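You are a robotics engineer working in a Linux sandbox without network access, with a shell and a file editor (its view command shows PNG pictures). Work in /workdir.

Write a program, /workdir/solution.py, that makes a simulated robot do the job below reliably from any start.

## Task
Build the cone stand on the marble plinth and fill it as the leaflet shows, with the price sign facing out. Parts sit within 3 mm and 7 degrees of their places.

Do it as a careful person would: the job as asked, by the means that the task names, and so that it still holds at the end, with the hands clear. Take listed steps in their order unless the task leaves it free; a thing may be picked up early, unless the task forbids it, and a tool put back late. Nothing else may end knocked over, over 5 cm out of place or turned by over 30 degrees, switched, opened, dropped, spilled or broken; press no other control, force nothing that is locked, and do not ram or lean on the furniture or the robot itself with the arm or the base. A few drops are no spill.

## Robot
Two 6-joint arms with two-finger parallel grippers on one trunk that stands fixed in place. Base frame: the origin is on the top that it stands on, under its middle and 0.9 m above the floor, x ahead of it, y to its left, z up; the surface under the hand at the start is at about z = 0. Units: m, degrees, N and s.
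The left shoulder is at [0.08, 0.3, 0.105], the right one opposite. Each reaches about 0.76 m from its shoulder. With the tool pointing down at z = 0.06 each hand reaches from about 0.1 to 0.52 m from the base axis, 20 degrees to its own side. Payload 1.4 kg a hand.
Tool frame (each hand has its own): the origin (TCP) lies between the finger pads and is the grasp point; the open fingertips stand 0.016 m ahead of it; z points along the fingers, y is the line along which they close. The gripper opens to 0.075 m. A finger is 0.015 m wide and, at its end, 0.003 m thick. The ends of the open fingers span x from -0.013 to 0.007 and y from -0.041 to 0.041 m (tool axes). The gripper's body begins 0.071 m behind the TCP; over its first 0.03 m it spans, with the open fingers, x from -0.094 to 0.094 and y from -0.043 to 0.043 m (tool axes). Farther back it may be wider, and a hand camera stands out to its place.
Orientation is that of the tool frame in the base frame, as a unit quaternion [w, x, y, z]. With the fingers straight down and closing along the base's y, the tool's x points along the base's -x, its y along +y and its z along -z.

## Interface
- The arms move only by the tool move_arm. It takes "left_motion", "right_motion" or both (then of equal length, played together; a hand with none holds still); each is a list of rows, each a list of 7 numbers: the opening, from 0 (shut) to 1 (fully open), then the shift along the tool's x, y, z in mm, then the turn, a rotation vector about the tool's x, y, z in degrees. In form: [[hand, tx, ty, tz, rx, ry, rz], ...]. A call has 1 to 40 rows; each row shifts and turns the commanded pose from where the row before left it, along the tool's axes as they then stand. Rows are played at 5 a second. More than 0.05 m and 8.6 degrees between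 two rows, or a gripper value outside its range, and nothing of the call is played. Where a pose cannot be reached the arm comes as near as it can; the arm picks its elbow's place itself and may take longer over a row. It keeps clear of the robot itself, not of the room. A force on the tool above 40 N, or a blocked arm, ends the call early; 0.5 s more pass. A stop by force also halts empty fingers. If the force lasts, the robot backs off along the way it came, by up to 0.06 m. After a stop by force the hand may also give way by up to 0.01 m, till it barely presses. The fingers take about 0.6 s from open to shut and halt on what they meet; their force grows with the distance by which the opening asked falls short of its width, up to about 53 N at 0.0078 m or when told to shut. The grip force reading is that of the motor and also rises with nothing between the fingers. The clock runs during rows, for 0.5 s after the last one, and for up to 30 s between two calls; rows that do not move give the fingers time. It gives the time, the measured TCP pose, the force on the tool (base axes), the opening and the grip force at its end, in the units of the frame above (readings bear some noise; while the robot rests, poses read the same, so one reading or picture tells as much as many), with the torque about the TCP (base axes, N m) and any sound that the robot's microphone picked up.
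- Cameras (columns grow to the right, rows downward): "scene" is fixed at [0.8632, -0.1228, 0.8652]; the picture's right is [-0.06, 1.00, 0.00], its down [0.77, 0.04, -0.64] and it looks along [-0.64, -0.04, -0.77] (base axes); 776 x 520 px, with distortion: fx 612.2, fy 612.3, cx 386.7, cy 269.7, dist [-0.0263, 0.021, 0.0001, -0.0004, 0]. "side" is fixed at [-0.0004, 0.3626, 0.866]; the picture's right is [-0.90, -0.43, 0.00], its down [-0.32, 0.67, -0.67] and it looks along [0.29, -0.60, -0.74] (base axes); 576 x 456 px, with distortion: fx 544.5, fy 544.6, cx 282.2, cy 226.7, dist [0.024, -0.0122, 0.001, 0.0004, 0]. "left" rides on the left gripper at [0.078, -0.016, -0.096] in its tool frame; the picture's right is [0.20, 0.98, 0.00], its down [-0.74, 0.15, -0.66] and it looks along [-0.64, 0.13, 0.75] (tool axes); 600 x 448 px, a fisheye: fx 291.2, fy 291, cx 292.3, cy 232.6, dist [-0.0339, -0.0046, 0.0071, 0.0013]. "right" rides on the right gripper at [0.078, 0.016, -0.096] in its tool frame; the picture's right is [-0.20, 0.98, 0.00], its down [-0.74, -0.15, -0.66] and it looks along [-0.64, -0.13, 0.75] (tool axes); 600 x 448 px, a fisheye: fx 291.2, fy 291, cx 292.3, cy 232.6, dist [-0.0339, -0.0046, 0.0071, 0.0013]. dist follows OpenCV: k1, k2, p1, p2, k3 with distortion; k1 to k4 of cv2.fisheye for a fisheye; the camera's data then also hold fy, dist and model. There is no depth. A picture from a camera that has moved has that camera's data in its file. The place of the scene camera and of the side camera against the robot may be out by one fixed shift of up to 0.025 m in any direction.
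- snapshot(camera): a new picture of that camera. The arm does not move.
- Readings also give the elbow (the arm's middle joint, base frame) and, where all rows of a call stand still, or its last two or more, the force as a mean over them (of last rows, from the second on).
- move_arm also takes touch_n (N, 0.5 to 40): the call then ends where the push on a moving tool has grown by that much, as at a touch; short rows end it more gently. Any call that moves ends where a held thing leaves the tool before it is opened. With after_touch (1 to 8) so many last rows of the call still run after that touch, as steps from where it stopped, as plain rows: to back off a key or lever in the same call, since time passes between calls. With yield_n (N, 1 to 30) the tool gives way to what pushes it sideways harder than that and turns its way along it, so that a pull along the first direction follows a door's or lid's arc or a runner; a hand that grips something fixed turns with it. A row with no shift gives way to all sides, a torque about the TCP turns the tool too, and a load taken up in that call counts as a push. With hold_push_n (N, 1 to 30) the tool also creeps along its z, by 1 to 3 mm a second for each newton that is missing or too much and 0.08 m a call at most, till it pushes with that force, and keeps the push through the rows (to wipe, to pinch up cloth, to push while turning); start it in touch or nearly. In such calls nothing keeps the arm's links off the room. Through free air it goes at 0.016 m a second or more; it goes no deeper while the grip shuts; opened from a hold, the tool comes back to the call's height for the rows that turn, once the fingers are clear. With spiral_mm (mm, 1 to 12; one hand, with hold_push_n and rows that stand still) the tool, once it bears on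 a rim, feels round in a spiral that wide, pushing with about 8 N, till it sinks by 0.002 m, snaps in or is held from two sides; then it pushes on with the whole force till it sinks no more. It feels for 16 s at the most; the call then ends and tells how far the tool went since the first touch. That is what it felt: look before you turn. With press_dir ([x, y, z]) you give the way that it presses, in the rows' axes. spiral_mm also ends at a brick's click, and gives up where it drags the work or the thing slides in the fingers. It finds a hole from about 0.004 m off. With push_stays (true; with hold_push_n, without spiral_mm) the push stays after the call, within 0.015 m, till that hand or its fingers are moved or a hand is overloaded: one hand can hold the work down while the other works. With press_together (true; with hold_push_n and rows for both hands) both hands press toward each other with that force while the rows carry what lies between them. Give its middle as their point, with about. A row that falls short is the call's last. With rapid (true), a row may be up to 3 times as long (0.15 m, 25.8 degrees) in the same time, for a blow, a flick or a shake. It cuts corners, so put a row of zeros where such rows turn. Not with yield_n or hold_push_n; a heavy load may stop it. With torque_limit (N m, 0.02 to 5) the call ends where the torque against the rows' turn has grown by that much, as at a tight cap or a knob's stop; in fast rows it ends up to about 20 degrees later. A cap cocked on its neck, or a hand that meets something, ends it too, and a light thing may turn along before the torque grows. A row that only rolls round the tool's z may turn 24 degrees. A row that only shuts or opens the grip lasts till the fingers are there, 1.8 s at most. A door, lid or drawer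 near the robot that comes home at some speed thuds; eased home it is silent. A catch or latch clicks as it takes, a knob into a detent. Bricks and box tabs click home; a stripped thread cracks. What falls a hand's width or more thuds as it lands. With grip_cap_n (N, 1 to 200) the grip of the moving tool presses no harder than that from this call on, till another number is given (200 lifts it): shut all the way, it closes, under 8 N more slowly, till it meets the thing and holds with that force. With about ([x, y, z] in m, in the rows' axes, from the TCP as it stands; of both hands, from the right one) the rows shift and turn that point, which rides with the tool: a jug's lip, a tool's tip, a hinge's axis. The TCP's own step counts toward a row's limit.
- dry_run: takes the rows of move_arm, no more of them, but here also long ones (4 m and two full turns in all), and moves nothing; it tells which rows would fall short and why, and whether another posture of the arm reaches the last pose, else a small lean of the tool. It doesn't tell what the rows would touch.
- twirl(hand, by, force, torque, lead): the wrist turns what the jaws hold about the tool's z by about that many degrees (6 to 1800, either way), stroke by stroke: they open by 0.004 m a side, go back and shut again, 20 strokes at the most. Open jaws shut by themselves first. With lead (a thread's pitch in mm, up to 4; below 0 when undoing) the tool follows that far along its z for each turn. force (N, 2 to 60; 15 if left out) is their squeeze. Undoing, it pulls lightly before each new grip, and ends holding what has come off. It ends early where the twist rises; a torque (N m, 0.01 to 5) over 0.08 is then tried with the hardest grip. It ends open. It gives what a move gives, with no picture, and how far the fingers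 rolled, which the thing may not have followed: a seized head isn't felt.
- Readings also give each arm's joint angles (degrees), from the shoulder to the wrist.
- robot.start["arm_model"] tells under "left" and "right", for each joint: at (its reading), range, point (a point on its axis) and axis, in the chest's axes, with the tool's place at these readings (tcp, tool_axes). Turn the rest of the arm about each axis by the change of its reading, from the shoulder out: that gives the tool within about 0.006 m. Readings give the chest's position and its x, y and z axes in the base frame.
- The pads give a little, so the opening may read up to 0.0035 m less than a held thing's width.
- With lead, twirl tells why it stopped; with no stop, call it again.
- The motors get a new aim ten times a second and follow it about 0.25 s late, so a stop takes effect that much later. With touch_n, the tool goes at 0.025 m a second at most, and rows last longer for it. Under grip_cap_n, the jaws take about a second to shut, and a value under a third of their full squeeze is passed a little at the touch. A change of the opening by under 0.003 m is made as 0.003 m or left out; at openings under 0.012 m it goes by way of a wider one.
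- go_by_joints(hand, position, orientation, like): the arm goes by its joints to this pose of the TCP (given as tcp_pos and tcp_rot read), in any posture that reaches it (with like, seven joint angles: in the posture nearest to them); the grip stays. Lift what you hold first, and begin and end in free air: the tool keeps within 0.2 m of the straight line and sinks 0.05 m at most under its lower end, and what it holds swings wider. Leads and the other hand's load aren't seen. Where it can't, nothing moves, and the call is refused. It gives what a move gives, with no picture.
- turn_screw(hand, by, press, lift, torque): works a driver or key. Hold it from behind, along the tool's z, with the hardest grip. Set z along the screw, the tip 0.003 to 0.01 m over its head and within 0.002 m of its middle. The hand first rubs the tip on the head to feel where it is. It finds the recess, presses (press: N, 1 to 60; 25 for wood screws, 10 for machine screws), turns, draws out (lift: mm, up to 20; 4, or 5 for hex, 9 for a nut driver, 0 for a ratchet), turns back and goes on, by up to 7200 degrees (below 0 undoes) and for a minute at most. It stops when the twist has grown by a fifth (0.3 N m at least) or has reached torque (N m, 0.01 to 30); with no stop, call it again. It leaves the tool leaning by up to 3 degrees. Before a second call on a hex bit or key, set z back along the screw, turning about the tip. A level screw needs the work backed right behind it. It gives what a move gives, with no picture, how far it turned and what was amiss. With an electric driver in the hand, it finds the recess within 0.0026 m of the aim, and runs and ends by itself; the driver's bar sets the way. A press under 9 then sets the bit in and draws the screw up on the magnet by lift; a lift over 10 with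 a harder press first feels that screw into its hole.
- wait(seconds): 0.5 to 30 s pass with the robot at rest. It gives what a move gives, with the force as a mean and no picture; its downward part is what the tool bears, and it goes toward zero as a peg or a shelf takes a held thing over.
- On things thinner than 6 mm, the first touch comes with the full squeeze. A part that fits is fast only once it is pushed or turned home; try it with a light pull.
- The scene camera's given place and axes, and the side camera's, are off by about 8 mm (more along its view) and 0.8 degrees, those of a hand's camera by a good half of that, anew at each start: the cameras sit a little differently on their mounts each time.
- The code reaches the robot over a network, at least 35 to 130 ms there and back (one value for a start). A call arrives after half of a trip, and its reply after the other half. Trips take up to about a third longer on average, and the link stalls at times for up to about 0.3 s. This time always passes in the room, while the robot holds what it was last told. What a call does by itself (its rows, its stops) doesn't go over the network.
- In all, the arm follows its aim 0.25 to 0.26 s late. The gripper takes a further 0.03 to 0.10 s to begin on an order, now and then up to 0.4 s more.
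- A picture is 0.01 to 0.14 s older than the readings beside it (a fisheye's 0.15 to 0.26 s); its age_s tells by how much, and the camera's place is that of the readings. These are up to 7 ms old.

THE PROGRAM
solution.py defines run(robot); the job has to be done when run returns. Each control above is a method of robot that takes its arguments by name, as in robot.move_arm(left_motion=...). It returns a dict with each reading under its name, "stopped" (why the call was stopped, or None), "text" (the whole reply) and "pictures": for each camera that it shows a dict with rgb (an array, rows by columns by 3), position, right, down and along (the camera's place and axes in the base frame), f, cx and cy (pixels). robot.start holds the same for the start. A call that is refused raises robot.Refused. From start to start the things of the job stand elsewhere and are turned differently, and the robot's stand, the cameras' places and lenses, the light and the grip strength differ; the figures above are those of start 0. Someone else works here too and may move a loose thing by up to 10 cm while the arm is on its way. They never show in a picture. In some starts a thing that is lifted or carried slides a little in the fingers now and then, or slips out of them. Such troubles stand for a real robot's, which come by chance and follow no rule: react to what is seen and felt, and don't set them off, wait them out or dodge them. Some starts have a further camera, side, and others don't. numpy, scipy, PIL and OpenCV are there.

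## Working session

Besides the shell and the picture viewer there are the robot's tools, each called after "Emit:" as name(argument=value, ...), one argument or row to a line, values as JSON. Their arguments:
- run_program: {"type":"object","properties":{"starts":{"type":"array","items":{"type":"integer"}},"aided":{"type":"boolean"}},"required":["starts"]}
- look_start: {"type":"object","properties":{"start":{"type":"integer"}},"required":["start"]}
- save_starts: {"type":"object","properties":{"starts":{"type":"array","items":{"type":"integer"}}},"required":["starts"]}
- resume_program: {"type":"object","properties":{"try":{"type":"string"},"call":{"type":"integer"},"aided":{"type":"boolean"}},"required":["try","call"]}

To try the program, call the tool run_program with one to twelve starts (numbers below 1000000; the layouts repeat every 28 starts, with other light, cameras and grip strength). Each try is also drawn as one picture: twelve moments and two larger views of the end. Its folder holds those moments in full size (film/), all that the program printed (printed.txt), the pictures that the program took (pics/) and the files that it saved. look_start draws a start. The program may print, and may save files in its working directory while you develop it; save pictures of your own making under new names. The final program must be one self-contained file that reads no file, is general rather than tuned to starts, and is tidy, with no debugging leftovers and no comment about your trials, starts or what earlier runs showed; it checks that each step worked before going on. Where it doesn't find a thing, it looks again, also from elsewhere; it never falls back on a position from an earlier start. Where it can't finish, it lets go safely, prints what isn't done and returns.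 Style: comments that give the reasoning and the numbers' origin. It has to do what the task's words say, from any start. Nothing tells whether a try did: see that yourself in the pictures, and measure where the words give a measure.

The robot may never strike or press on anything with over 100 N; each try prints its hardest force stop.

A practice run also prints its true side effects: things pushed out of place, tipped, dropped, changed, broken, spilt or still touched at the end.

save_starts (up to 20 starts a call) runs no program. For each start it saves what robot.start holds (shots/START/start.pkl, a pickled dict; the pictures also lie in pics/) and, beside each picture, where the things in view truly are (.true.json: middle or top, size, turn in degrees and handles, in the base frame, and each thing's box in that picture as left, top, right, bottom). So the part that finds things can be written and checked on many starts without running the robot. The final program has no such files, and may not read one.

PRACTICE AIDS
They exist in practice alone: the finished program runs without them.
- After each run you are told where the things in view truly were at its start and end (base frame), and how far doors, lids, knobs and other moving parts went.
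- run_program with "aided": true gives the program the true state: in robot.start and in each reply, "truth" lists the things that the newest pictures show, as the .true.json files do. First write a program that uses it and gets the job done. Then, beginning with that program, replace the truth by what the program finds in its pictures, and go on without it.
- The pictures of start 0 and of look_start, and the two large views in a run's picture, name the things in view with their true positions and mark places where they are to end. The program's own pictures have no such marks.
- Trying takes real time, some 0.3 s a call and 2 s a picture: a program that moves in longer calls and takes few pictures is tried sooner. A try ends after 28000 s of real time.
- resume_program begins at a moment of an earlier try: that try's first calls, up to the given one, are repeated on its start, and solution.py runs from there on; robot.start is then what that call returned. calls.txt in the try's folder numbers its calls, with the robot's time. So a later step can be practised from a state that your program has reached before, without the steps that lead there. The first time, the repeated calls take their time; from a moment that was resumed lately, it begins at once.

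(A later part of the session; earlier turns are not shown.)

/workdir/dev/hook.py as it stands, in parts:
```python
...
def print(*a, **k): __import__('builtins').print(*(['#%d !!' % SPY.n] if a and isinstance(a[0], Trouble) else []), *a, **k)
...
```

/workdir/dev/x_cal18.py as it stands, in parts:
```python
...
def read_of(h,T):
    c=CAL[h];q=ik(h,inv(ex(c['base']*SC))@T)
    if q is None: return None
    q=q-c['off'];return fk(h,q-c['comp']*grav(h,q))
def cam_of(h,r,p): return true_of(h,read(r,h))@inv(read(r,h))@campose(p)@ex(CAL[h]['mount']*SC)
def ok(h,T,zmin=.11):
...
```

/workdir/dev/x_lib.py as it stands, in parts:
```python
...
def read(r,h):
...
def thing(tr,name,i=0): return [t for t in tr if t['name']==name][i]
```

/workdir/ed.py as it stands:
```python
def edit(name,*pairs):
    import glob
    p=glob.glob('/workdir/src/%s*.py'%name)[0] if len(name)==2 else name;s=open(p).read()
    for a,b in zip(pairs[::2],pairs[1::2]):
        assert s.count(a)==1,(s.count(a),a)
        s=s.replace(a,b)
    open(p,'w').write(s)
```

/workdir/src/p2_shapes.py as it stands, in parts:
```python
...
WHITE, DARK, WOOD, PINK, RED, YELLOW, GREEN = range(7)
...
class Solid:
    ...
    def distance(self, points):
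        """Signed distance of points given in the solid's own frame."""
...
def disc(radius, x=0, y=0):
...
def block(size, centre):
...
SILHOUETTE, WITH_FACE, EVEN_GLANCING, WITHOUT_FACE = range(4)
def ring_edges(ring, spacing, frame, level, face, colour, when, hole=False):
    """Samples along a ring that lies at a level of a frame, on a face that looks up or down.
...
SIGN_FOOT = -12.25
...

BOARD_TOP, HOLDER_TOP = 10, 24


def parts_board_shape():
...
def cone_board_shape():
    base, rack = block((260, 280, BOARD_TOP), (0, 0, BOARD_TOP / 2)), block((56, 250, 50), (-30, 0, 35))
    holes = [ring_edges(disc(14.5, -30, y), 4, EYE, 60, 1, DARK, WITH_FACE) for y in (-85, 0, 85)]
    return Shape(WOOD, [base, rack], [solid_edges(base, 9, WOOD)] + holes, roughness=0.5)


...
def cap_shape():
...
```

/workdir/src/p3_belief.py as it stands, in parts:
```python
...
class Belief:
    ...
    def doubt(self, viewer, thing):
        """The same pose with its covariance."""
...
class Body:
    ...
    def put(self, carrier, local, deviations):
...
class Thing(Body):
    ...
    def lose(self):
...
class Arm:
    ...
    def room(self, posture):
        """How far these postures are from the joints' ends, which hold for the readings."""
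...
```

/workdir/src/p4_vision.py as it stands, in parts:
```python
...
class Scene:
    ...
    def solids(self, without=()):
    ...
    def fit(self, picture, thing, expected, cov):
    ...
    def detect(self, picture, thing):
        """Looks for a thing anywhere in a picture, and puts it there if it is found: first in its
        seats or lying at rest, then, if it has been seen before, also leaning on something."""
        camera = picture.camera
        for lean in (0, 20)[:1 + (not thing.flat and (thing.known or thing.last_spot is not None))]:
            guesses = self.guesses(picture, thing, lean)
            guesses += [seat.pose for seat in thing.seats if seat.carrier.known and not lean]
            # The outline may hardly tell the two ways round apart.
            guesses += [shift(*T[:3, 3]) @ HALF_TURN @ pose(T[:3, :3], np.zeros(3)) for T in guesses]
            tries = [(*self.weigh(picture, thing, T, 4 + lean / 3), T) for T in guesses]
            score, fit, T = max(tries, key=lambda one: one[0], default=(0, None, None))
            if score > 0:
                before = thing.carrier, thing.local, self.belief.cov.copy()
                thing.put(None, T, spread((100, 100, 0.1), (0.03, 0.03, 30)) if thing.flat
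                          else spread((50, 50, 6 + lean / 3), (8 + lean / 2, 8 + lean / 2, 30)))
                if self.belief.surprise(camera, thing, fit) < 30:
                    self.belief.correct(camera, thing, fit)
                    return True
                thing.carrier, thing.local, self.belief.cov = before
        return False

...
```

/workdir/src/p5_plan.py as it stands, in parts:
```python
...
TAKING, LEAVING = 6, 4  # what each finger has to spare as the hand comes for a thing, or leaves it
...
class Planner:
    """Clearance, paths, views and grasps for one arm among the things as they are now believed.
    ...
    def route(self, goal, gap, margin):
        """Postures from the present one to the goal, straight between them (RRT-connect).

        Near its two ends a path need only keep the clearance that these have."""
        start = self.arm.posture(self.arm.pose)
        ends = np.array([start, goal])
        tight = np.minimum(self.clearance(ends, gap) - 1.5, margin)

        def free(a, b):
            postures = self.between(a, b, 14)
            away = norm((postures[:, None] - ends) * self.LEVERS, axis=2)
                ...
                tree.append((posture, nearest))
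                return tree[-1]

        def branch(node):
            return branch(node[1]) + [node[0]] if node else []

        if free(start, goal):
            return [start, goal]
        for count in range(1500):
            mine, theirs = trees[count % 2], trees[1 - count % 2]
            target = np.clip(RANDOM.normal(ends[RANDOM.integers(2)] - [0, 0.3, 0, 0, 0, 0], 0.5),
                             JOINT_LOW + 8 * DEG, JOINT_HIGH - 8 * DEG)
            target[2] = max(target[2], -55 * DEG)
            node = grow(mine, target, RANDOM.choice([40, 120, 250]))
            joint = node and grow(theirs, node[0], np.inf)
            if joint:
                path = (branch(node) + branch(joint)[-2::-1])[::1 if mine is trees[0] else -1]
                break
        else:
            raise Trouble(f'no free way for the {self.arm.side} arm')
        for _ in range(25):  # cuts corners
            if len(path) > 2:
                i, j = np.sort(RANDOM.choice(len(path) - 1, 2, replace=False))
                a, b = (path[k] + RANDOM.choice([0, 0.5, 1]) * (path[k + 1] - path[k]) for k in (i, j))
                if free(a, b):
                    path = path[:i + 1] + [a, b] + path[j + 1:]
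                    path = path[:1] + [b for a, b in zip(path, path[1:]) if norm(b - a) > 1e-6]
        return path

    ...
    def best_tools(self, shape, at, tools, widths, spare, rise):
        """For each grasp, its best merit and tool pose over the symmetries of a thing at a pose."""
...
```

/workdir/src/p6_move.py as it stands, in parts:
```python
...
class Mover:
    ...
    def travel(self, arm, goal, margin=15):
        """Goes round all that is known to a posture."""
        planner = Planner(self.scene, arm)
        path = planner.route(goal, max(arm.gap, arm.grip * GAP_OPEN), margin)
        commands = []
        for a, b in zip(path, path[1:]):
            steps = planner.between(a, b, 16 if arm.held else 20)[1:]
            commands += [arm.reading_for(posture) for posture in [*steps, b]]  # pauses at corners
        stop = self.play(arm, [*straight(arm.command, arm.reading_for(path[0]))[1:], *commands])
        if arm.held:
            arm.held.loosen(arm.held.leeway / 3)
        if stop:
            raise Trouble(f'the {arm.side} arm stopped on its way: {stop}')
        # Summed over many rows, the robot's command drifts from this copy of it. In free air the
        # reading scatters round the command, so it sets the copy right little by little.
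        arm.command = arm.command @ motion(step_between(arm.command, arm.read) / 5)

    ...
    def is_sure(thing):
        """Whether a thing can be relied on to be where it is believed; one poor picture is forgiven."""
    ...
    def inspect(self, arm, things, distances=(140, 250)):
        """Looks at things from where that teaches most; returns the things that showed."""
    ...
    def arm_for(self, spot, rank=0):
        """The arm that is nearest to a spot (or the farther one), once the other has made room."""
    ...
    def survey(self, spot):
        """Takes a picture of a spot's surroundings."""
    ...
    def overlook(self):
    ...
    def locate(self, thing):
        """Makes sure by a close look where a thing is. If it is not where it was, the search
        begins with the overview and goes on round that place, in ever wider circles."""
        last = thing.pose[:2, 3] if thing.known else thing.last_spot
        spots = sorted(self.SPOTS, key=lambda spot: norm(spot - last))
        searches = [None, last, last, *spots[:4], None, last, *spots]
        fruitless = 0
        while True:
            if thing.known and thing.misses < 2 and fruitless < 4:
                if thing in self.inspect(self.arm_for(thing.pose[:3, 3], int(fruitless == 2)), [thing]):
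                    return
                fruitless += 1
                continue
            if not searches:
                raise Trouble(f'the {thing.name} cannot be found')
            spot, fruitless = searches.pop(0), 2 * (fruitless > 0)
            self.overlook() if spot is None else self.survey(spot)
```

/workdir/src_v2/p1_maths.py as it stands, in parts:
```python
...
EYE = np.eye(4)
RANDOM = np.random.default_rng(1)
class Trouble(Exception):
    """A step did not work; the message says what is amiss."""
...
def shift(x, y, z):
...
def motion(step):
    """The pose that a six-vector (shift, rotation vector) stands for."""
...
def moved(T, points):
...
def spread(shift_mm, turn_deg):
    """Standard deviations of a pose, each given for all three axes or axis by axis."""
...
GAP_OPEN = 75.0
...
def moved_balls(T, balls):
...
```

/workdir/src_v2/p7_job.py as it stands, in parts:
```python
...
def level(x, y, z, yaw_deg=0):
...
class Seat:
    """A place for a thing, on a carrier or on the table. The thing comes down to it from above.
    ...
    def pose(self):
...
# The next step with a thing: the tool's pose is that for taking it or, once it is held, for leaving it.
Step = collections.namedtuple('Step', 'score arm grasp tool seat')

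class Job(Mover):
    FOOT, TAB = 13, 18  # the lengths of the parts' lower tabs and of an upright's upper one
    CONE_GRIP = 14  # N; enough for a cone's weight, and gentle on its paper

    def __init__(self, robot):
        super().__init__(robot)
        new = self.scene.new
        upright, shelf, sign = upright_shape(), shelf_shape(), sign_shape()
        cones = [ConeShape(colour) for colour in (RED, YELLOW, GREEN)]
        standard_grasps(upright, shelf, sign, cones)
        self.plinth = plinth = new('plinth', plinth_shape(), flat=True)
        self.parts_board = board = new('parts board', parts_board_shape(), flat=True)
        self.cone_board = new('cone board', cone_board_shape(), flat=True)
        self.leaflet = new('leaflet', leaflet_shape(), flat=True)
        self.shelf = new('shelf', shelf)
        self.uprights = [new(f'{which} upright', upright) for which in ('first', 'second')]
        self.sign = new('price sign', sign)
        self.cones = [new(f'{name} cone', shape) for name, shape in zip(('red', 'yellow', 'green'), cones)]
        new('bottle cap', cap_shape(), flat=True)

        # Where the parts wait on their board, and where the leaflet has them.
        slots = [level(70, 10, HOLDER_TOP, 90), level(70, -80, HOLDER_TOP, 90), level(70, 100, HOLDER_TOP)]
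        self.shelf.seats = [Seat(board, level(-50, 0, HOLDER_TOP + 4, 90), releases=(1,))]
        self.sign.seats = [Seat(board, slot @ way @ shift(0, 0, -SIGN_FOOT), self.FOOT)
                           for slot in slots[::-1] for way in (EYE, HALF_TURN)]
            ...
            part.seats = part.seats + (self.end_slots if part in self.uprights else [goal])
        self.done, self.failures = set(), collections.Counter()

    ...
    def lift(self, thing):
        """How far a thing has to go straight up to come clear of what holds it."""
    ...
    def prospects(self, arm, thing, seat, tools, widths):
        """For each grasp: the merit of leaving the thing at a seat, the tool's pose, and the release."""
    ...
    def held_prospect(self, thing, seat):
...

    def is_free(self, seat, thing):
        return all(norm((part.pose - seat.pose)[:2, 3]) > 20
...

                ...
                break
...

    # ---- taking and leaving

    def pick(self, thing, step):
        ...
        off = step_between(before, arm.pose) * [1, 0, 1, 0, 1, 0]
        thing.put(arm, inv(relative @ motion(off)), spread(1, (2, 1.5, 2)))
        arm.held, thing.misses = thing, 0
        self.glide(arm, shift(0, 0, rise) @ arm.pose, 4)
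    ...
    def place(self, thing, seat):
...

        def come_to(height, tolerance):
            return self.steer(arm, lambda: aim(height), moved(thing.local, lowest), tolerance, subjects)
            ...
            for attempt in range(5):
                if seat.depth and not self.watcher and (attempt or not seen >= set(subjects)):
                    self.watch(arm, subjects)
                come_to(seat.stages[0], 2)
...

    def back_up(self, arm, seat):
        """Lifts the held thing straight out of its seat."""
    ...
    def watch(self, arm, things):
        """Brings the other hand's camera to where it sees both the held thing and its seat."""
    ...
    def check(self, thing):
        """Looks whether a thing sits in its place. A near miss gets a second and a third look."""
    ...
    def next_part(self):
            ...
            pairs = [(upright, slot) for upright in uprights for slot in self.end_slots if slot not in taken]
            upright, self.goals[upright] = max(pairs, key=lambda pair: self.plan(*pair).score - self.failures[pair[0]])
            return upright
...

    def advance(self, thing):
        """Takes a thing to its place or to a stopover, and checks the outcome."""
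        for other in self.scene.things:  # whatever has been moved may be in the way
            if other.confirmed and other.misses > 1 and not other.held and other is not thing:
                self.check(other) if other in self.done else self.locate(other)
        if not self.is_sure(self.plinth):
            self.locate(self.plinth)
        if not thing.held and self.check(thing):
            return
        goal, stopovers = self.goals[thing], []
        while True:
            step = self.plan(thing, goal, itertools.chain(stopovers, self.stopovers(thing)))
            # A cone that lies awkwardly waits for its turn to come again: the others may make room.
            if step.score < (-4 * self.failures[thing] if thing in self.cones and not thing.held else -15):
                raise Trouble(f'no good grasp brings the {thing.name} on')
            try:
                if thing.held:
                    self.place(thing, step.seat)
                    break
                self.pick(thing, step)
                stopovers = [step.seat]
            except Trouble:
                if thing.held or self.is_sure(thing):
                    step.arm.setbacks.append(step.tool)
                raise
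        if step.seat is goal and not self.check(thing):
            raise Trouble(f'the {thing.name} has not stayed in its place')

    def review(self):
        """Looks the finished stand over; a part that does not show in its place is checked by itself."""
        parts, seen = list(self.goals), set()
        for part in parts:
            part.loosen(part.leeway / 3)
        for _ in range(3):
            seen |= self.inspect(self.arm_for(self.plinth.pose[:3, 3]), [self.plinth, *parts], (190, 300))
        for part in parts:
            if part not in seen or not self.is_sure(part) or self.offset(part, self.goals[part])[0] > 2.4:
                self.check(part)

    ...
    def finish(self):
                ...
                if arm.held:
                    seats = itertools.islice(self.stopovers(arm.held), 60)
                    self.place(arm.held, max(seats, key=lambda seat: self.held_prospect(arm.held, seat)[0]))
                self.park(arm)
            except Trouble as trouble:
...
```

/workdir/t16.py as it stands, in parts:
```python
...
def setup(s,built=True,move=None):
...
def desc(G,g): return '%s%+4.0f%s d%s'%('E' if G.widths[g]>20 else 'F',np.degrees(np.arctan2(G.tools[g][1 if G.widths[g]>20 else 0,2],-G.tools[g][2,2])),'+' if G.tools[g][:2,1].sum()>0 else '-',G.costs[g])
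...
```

```bash
cd /workdir && cp -r src src_v3 && cat > /tmp/e1.py <<'EOF'
import sys; sys.path.insert(0,'/workdir')
from ed import edit
s=open('/workdir/src/p7_job.py').read()
a=s.index("    def is_free(self, seat, thing):"); b=s.index("    # ---- taking and leaving")
new='''    def bare_spots(self, thing, rests):
        """Random seats on the table or on a board, 2 cm clear of all else."""
        others = [(solid, inv(frame)) for solid, frame in self.scene.solids([thing])]
        boards = self.parts_board, self.cone_board
        for _ in range(1500):
            T = level(RANDOM.uniform(170, 470), RANDOM.uniform(*sorted(board.pose[1, 3] for board in boards)), 0,
                      RANDOM.uniform(0, 360)) @ RANDOM.choice(rests)
            balls = moved_balls(T, thing.shape.balls)
            on = [board for board in boards if (abs(moved(inv(board.pose), balls[:, :3])[:, :2]) < [122, 132]).all()]
            floors = [board.shape.solids[0] for board in on]
            T, balls = shift(0, 0, BOARD_TOP * len(on)) @ T, balls + [0, 0, BOARD_TOP * len(on), 0]
            if all((solid.distance(moved(back, balls[:, :3])) > balls[:, 3] + 20).all()
                   for solid, back in others if not any(solid is floor for floor in floors)):
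                yield Seat(None, T, releases=(1.5,))

    def stopovers(self, thing):
        """Seats where a thing can be left and taken anew; those in which it stands come first."""
        seats = [seat for seat in thing.seats if seat.carrier is self.parts_board]
        if thing is self.sign:  # its foot also goes into the cones' rack, turned any way
            seats += [Seat(self.cone_board, level(RACK_X, y, RACK_TOP - SIGN_FOOT, yaw + 15 * hole), self.FOOT)
                      for yaw in (0, 180, 90, 270, 45, 225, 135, 315) for hole, y in enumerate(RACK_HOLES)]
        others = [part.pose for part in self.goals if part.known and part is not thing]
        yield from (seat for seat in seats if all(norm((other - seat.pose)[:2, 3]) > 20 for other in others))
        yield from self.bare_spots(thing, thing.shape.rests[:1] if thing in self.cones else thing.shape.rests)

    def plan(self, thing, goal, stopovers=()):
        """The first step of the least risky way to the goal: straight there, or by stopovers at
        which the grasp is changed. Risks add up along a way; 1 is a mere trifle, 10 is bold."""
        grasps = thing.shape.grasps
        halt = 3 + 2 * self.halts[thing]  # the price of a stopover grows, so that there is an end to them

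        def risk(merit):
            return np.maximum(6 - merit, 0) ** 2 / 12 + (10 - merit) / 10

        def leg(here, there):
            return here + there + 0.4 * grasps.costs

        if thing.held:
            taking = 0
        else:
            merits, tools = zip(*(Planner(self.scene, arm, [thing], alone=True).best_tools(
                thing.shape, thing.pose, grasps.tools, grasps.widths, TAKING, self.lift(thing)) for arm in self.arms))
            taking = risk(np.array(merits))
        tables, steps = [], []  # for each seat: the risks of all grasps there, and the best step to it
        for seat in itertools.chain([goal], itertools.islice(stopovers, 45)):
            tables.append(risk(np.array([self.prospects(arm, thing, seat, grasps.tools, grasps.widths)[0]
                                         for arm in self.arms])))
            if thing.held:
                merit, tool, _ = self.held_prospect(thing, seat)
                steps.append(Step(risk(merit), thing.carrier, None, tool, seat))
            else:
                risks = leg(taking, tables[-1])
                side, grasp = np.unravel_index(risks.argmin(), risks.shape)
                steps.append(Step(risks.min(), self.arms[side], grasp, tools[side][grasp], seat))
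            legs = halt + np.array([leg(table, np.array(tables)).min((1, 2)) for table in tables])
            onward = np.r_[0, (legs + np.r_[0, legs[1:, 0]]).min(1)[1:]]  # by one more stopover at most
            best = min((step._replace(risk=step.risk + rest) for step, rest in zip(steps, onward)),
                       key=lambda step: step.risk)
            # No stopover can do better than the best taking and the best leaving.
            least = halt + leg(0, tables[0]).min() + (0 if thing.held else leg(taking, 0).min())
            if best.risk < least + 1 + len(steps) / 8:
                break
        return best

'''
s=s[:a]+new+s[b:]
a=s.index("    def advance(self, thing):"); b=s.index("    def review(self):")
new='''    def advance(self, thing):
        """Takes a thing to its place or to a stopover, and checks the outcome."""
        if thing.held and not self.is_sure(thing) and not self.inspect(self.other(thing.carrier), [thing]) >= {thing}:
            self.put_down(thing)  # it has shifted in the fingers, and is easier to find on the table
        for other in self.scene.things:  # whatever has been moved may be in the way
            if other.confirmed and other.misses > 1 and not other.held and other is not thing:
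                if other is self.cap:  # too small to be worth a search; it is found again in passing
                    other.lose()
                else:
                    self.check(other) if other in self.done else self.locate(other)
        if not self.is_sure(self.plinth):
            self.locate(self.plinth)
        if not thing.held and self.check(thing):
            return
        goal, stopovers = self.goals[thing], []
        while True:
            step = self.plan(thing, goal, itertools.chain(stopovers, self.stopovers(thing)))
            # A cone that lies awkwardly waits for its turn to come again: the others may make room.
            if step.risk > (9 + 6 * self.failures[thing] if thing in self.cones and not thing.held else 40):
                if thing.held:
                    self.put_down(thing)
                raise Trouble(f'no good grasp brings the {thing.name} on')
            try:
                if thing.held:
                    self.place(thing, step.seat)
                    break
                self.pick(thing, step)
                stopovers = [step.seat]
            except Trouble:
                if thing.held or self.is_sure(thing):
                    step.arm.setbacks.append(step.tool)
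                raise
        if step.seat is not goal:
            self.halts[thing] += 1
        elif not self.check(thing):
            raise Trouble(f'the {thing.name} has not stayed in its place')

'''
s=s[:a]+new+s[b:]
open('/workdir/src/p7_job.py','w').write(s)
edit('p7',
"Step = collections.namedtuple('Step', 'score arm grasp tool seat')","Step = collections.namedtuple('Step', 'risk arm grasp tool seat')",
"        new('bottle cap', cap_shape(), flat=True)","        self.cap = new('bottle cap', cap_shape(), flat=True)",
"        self.done, self.failures = set(), collections.Counter()","        self.done, self.failures, self.halts = set(), collections.Counter(), collections.Counter()",
"max(pairs, key=lambda pair: self.plan(*pair).score - self.failures[pair[0]])","min(pairs, key=lambda pair: self.plan(*pair).risk + self.failures[pair[0]])",
"FOOT, TAB = 13, 18","FOOT, TAB = 13.5, 18",
'''        thing.put(arm, inv(relative @ motion(off)), spread(1, (2, 1.5, 2)))''',
'''        thing.put(arm, inv(relative @ motion(off)),
                  spread(1, (2, 1.5, 2)) if thing in self.cones else spread((1, 0.5, 1), (1.2, 1.5, 1.2)))''',
'''                if seat.depth and not self.watcher and (attempt or not seen >= set(subjects)):
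                    self.watch(arm, subjects)''',
'''                if seat.depth and not self.watcher and (attempt or not seen >= set(subjects) or doubt() > 0.85):
                    self.watch(arm, subjects)''',
'''        def come_to(height, tolerance):''',
'''        def doubt():  # the tabs' chamfers catch about twice the 0.85 mm that is allowed
            return np.sqrt(self.scene.belief.doubt(seat.carrier, thing)[1].diagonal()[:2].max())

        def come_to(height, tolerance):''',
'''    def back_up(self, arm, seat):''',
'''    def put_down(self, thing):
        """Leaves a held thing on a bare spot: at rest if the grasp allows, or else as it hangs."""
        balls = moved_balls(thing.pose, thing.shape.balls)
        hanging = pose(thing.pose[:3, :3], (thing.pose[2, 3] - (balls[:, 2] - balls[:, 3]).min()) * Z)
        for rests in (thing.shape.rests, [hanging], [hanging]):
            seats = itertools.islice(self.bare_spots(thing, rests), 40)
            merit, seat = max(((self.held_prospect(thing, seat)[0], seat) for seat in seats),
                              key=lambda pair: pair[0], default=(-1, None))
            if merit > 0:
                try:
                    return self.place(thing, seat)
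                except Trouble as trouble:
                    if not thing.held:
                        raise
                    print(trouble)
        raise Trouble(f'there is no room to put the {thing.name} down')

    def back_up(self, arm, seat):''',
'''                    seats = itertools.islice(self.stopovers(arm.held), 60)
                    self.place(arm.held, max(seats, key=lambda seat: self.held_prospect(arm.held, seat)[0]))
''','''                    self.put_down(arm.held)
''')
edit('p2',
"BOARD_TOP, HOLDER_TOP = 10, 24\n","BOARD_TOP, HOLDER_TOP = 10, 24\nRACK_X, RACK_HOLES, RACK_TOP = -30, (0, -85, 85), 60\n",
'''    base, rack = block((260, 280, BOARD_TOP), (0, 0, BOARD_TOP / 2)), block((56, 250, 50), (-30, 0, 35))
    holes = [ring_edges(disc(14.5, -30, y), 4, EYE, 60, 1, DARK, WITH_FACE) for y in (-85, 0, 85)]
''','''    """A board with a rack, whose three holes look black."""
    base, rack = block((260, 280, BOARD_TOP), (0, 0, BOARD_TOP / 2)), block((56, 250, 50), (RACK_X, 0, 35))
    holes = [ring_edges(disc(14.5, RACK_X, y), 4, EYE, RACK_TOP, 1, DARK, WITH_FACE) for y in RACK_HOLES]
''')
edit('p6',
'''        path = planner.route(goal, max(arm.gap, arm.grip * GAP_OPEN), margin)
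''','''        gap = max(arm.gap, arm.grip * GAP_OPEN)
        path = planner.route(goal, gap, margin) or planner.route(goal, gap, 0.6 * margin)
        if not path:
            raise Trouble(f'no free way for the {arm.side} arm')
''',
'''        searches = [None, last, last, *spots[:4], None, last, *spots]
        fruitless = 0
        while True:
            if thing.known and thing.misses < 2 and fruitless < 4:
                if thing in self.inspect(self.arm_for(thing.pose[:3, 3], int(fruitless == 2)), [thing]):
                    return
                fruitless += 1
                continue
            if not searches:
                raise Trouble(f'the {thing.name} cannot be found')
            spot, fruitless = searches.pop(0), 2 * (fruitless > 0)
            self.overlook() if spot is None else self.survey(spot)
''','''        for count, spot in enumerate([None, last, last, *spots[:4], None, last, *spots]):
            for attempt in range(4):
                again = count % 4 == 3 and not attempt  # a poor view may have missed it where it is
                if thing.known and (thing.misses < 2 or again):
                    if thing in self.inspect(self.arm_for(thing.pose[:3, 3], int(attempt == 2)), [thing]):
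                        return
            thing.misses = max(thing.misses, 2)
            self.overlook() if spot is None else self.survey(spot)
        raise Trouble(f'the {thing.name} cannot be found')
''')
edit('p5',
'''        else:
            raise Trouble(f'no free way for the {self.arm.side} arm')
''','''        else:
            return None
''',
'''straight between them (RRT-connect).
''','''straight between them (RRT-connect), or None.
''',
"for count in range(1500):","for count in range(1000):")
edit('p4',
'''        camera = picture.camera
        for lean in (0, 20)''','''        camera = picture.camera
        staying = self.fit(picture, thing, *self.belief.doubt(camera, thing)).matched if thing.known else 0
        for lean in (0, 20)''',
'''            if score > 0:
                before''','''            if score > 0 and fit.matched > 1.25 * staying:
                before''')
EOF
python /tmp/e1.py && ./mk.sh m3 && cat rp.py && cat > t20.py <<'EOF'
from t16 import *
import time
for s in map(int,sys.argv[1:]):
    job,T=setup(s);G=job.sign.shape.grasps;t=job.sign;goal=job.goals[t]
    txt='%2d'%s
    for k in range(4):
        t0=time.time();st=job.plan(t,goal,job.stopovers(t))
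        kind='goal' if st.seat is goal else getattr(st.seat.carrier,'name','flat')
        txt+=' | %.1f %s %s -> %s %s %.0fs'%(st.risk,st.arm.side[0],desc(G,st.grasp),kind,(inv(st.seat.carrier.pose)@st.seat.pose if st.seat.carrier else st.seat.pose)[:2,3].round(),time.time()-t0)
        if st.seat is goal or st.risk>100: break
        t.put(st.seat.carrier,st.seat.local,spread(1,1));job.halts[t]+=1
    print(txt,flush=True)
EOF
export OMP_NUM_THREADS=1 OPENBLAS_NUM_THREADS=1; (python t20.py $(seq 0 13) > /tmp/a.txt 2>&1 &) ; python t20.py $(seq 14 27) > /tmp/b.txt 2>&1; sleep 20; cat /tmp/a.txt /tmp/b.txt
```

```text
2038 solution.py
"""offline replay of a log"""
from dv import *
load('1234567',globals())
from mont import mont
from tr import truth
np.set_printoptions(precision=1,suppress=True,linewidth=190)
def overlay(job,arm,rgb,sc=1.0,things=None):
    S=job.scene;cam=arm.camera
    im=cv2.resize(np.ascontiguousarray(rgb[...,::-1]),None,fx=sc,fy=sc,interpolation=cv2.INTER_CUBIC)
    for t in things or S.things:
        if not t.known: continue
        pick=S.visible(cam,cam.pose,t.shape,t.pose,S.solids([t]),S.robot_balls())
        if not len(pick): continue
        T=inv(cam.pose)@t.pose;P=t.shape.outline(inv(T)[:3,3],pick)[0]
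        for u in cam.project(moved(T,P)): cv2.circle(im,tuple(((u+.5)*sc).astype(int).tolist()),1,(255,255,0),-1)
    return im
def readlog(run): return pickle.load(open(glob.glob(f'/workdir/runs/{run}/log.pkl')[0],'rb'))
def pics(run):
    return [(e['n'],e['kw']['camera'],e['r']['pictures'][e['kw']['camera']]['rgb']) for e in readlog(run)['log'] if e['call']=='snapshot']
 0 | 0.1 r E +45- d0.0 -> goal [  0. -40.] 0s
 1 | 0.1 r E +45- d0.0 -> goal [  0. -40.] 0s
 2 | 3.2 r E  +0- d0.0 -> parts board [ 70. -80.] 1s | 0.1 l E +45- d0.0 -> goal [  0. -40.] 0s
 3 | 3.2 r F +15+ d0.0 -> parts board [ 70. -80.] 1s | 0.2 r E  +0+ d0.0 -> goal [ -0. -40.] 0s
 4 | 7.4 r F +30+ d7.5 -> goal [  0. -40.] 0s
 5 | 1.5 r E +30- d3.0 -> goal [ -0. -40.] 0s
 6 | 3.2 r F +15+ d0.0 -> parts board [ 70. -80.] 0s | 0.2 r E  +0+ d0.0 -> goal [  0. -40.] 0s
 7 | 3.4 r F  +0+ d0.0 -> parts board [ 70. 100.] 1s | 0.4 r E  +0+ d0.0 -> goal [  0. -40.] 0s
 8 | 6.6 r F  +0- d0.0 -> parts board [70. 10.] 2s | 3.6 l E +60- d4.75 -> goal [  0. -40.] 0s
 9 | 3.2 r F +15+ d0.0 -> parts board [ 70. -80.] 0s | 0.2 r E  +0+ d0.0 -> goal [  0. -40.] 0s
10 | 3.2 r F +15+ d0.0 -> parts board [ 70. -80.] 0s | 0.2 r E  +0+ d0.0 -> goal [  0. -40.] 0s
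11 | 0.1 r E +45- d0.0 -> goal [  0. -40.] 0s
12 | 1.5 r E +30- d3.0 -> goal [  0. -40.] 0s
13 | 1.5 r E +30- d3.0 -> goal [  0. -40.] 0s
14 | 0.1 r E +45- d0.0 -> goal [  0. -40.] 0s
15 | 3.2 r F +15+ d0.0 -> parts board [ 70. -80.] 0s | 0.2 r E  +0+ d0.0 -> goal [ -0. -40.] 0s
16 | 0.1 r E +45- d0.0 -> goal [  0. -40.] 0s
17 | 0.1 r E +45- d0.0 -> goal [  0. -40.] 0s
18 | 8.9 r F +15+ d0.0 -> parts board [ 70. -80.] 0s | 5.9 r E -15+ d6.0 -> goal [  0. -40.] 0s
19 | 0.1 r E +45- d0.0 -> goal [  0. -40.] 0s
20 | 3.2 r F +15+ d0.0 -> parts board [ 70. -80.] 1s | 0.2 r E  +0+ d0.0 -> goal [  0. -40.] 0s
21 | 3.5 r F  +0- d0.0 -> parts board [ 70. -80.] 1s | 0.5 l E +45- d0.0 -> goal [  0. -40.] 0s
22 | 3.2 r F +15+ d0.0 -> parts board [ 70. -80.] 1s | 0.2 r E  +0+ d0.0 -> goal [  0. -40.] 0s
23 | 0.1 r E +45- d0.0 -> goal [  0. -40.] 0s
24 | 3.2 r F +15+ d0.0 -> parts board [ 70. -80.] 1s | 0.2 r E  +0+ d0.0 -> goal [  0. -40.] 0s
25 | 3.2 r F +15+ d0.0 -> parts board [ 70. -80.] 0s | 0.2 r E  +0+ d0.0 -> goal [  0. -40.] 0s
26 | 0.1 r E +45- d0.0 -> goal [ -0. -40.] 0s
27 | 3.2 r F +15+ d0.0 -> parts board [ 70. -80.] 1s | 0.2 r E  +0+ d0.0 -> goal [  0. -40.] 0s
```

```bash
cd /workdir && cat t5.py | head -30; cat t14.py | head -30; ls runs; ls shots | tr '\n' ' '; export OMP_NUM_THREADS=1 OPENBLAS_NUM_THREADS=1; (timeout 400 python t5.py $(seq 0 13) > /tmp/a.txt 2>&1 &) ; timeout 400 python t5.py $(seq 14 27) > /tmp/b.txt 2>&1; sleep 15; cat /tmp/a.txt /tmp/b.txt | cut -c1-220
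```

```text
from rp import *
import sys

import rp; rp.standard_grasps=lambda *a:None
NAMES={'plinth':'marble plinth','parts board':'wooden parts board','cone board':'wooden cone board','leaflet':'leaflet','red cone':'red snack cone','yellow cone':'yellow snack cone','green cone':'green snack cone','bottle cap':'water bottle cap'}
class R: pass
def errs(job,T):
    txt=''
    for t in job.scene.things:
        if t.name in NAMES:
            tt=T.get(NAMES[t.name])
            if not t.known: txt+=' %-14s'%(t.name[:3]+' --');continue
            if not tt: txt+=' %-14s'%(t.name[:3]+' ??');continue
            d=norm(t.pose[:2,3]-np.array(tt['centre'][:2])*1000)
            if 'cone' in t.name and 'board' not in t.name:
                a=np.degrees(np.arccos(t.pose[2,2]))-tt["tilt"]
            else: a=(np.degrees(np.arctan2(t.pose[1,0],t.pose[0,0]))-tt['yaw']+180)%360-180 if 'cap' not in t.name else 0
            txt+=' %-14s'%('%s %.0f/%.0f%s'%(t.name[:3],d,a,'!!' if d>35 or abs(a)>12 else ''))
    return txt
if __name__=='__main__':
  for s in map(int,sys.argv[1:]):
    r=R();r.start=pickle.load(open(f'shots/{s}/start.pkl','rb'));job=Job(r);S=job.scene;t0=time.time()
    rgb=r.start['pictures']['scene']['rgb'];S.study(Picture(S.overview,rgb))
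    print('%2d'%s,errs(job,truth(s)),'%.0fs'%(time.time()-t0),flush=True)
    cv2.imwrite(f'v/sc{s}.png',overlay(job,type('A',(),dict(camera=S.overview)),rgb))
"""false positives: search logged pictures for things that are shown elsewhere / not there"""
from sh import *
D=readlog(sys.argv[1]);L=D['log'];job=newjob(D);S=job.scene;ims=[];res={}
snaps=[e for e in L[60:-1] if e['call']=='snapshot'][::int(sys.argv[2])]
t0=time.time()
for e in snaps:
    c=e['kw']['camera'];rgb=e['r']['pictures'][c]['rgb']
    for t in (job.uprights[0],job.sign,job.shelf,job.cones[0],job.cones[1]):
        restore(job,L,e['n'],True)
        if t.held: continue
        cam=camera_of(job,c);P=Picture(cam,rgb);true=t.pose;t.lose();t.seats=[]
        if S.detect(P,t):
            d=norm((t.pose-true)[:3,3]);res.setdefault(t.name,[]).append(int(d))
            if d>25 and len(ims)<9:
                im=overlay(job,type('A',(),dict(camera=cam)),rgb,.8,[t]);cv2.putText(im,'%d %s'%(e['n'],t.name),(5,20),0,.7,(0,255,255),2);ims.append(im)
print(len(snaps),time.time()-t0,res)
if ims: mont(ims,'v/m.png',3)
002_start1
004_start0
005_start18
006_start18
007_start18
008_start0
008_start21
008_start27
008_start5
009_start11
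009_start3
010_start0
010_start5
011_start114
011_start116
011_start120
011_start125
011_start130
011_start139
0 1 10 11 12 13 14 15 16 17 18 19 2 20 21 22 23 24 25 26 27 28 29 3 30 31 32 33 34 35 36 37 38 39 4 5 6 7 8 9  0  pli 2/-0       par 3/-0       con 1/1        lea --         red 11/1       yel 10/2       gre 10/3       bot --         6s
 1  pli 18/1       par --         con 22/1       lea --         red --         yel 26/1       gre 22/1       bot --         5s
 2  pli 14/-0      par 16/-1      con 16/-0      lea --         red 12/1       yel 19/-0      gre 16/1       bot --         4s
 3  pli 19/0       par 20/-0      con 17/-0      lea --         red 18/-1      yel --         gre 25/1       bot --         5s
 4  pli --         par 25/-1      con 18/-1      lea --         red 22/2       yel 27/1       gre 16/2       bot --         5s
 5  pli --         par --         con 21/-1      lea --         red 24/1       yel 32/2       gre 18/-1      bot --         6s
 6  pli 16/1       par 17/0       con --         lea 16/0       red --         yel --         gre --         bot --         4s
 7  pli 15/1       par 20/1       con 14/1       lea 18/1       red 11/-1      yel --         gre --         bot --         6s
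 8  pli --         par 29/0       con 18/0       lea 20/-0      red 19/2       yel 14/1       gre 23/-4      bot --         5s
 9  pli 16/0       par 18/-0      con 15/0       lea ??         red 16/-0      yel 20/2       gre --         bot --         5s
10  pli --         par 7/-0       con --         lea --         red 5/4        yel --         gre --         bot --         4s
11  pli 18/-0      par --         con --         lea ??         red 21/-1      yel --         gre --         bot --         4s
12  pli 19/0       par 18/0       con --         lea ??         red 11/1       yel --         gre --         bot --         6s
13  pli 20/-0      par 22/1       con 20/0       lea --         red 13/2       yel --         gre 14/0       bot --         6s
14  pli 9/1        par --         con 12/1       lea --         red 15/-0      yel --         gre 10/2       bot --         5s
15  pli 14/0       par 12/0       con 13/1       lea --         red --         yel 15/2       gre 12/1       bot --         5s
16  pli 22/0       par 23/1       con 21/0       lea --         red --         yel 22/3       gre 23/1       bot --         4s
17  pli --         par 26/-1      con 31/-1      lea --         red 32/2       yel 42/0!!     gre 28/0       bot --         5s
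18  pli 11/-0      par 14/0       con 9/-0       lea --         red 7/0        yel 10/-0      gre 8/-0       bot --         5s
19  pli 18/1       par 21/1       con --         lea --         red 33/-7      yel --         gre 14/0       bot --         5s
20  pli --         par --         con 18/-1      lea --         red --         yel 14/0       gre 18/1       bot --         6s
21  pli 19/-1      par 21/-0      con --         lea --         red 28/-6      yel --         gre 13/1       bot --         7s
22  pli 27/-0      par 26/-1      con 29/0       lea 27/-0      red --         yel --         gre --         bot --         5s
23  pli 13/-1      par --         con 15/-0      lea 11/-0      red --         yel 6/1        gre 16/-4      bot --         5s
24  pli 6/-1       par 4/-0       con 8/-1       lea --         red --         yel 8/-0       gre 14/0       bot --         6s
25  pli 22/0       par 26/0       con 22/-0      lea ??         red --         yel 22/1       gre 21/-0      bot --         5s
26  pli 14/1       par --         con 16/0       lea 12/1       red --         yel --         gre --         bot --         3s
27  pli 9/1        par 8/1        con 11/0       lea --         red 9/1        yel 14/1       gre 16/1       bot --         5s
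```

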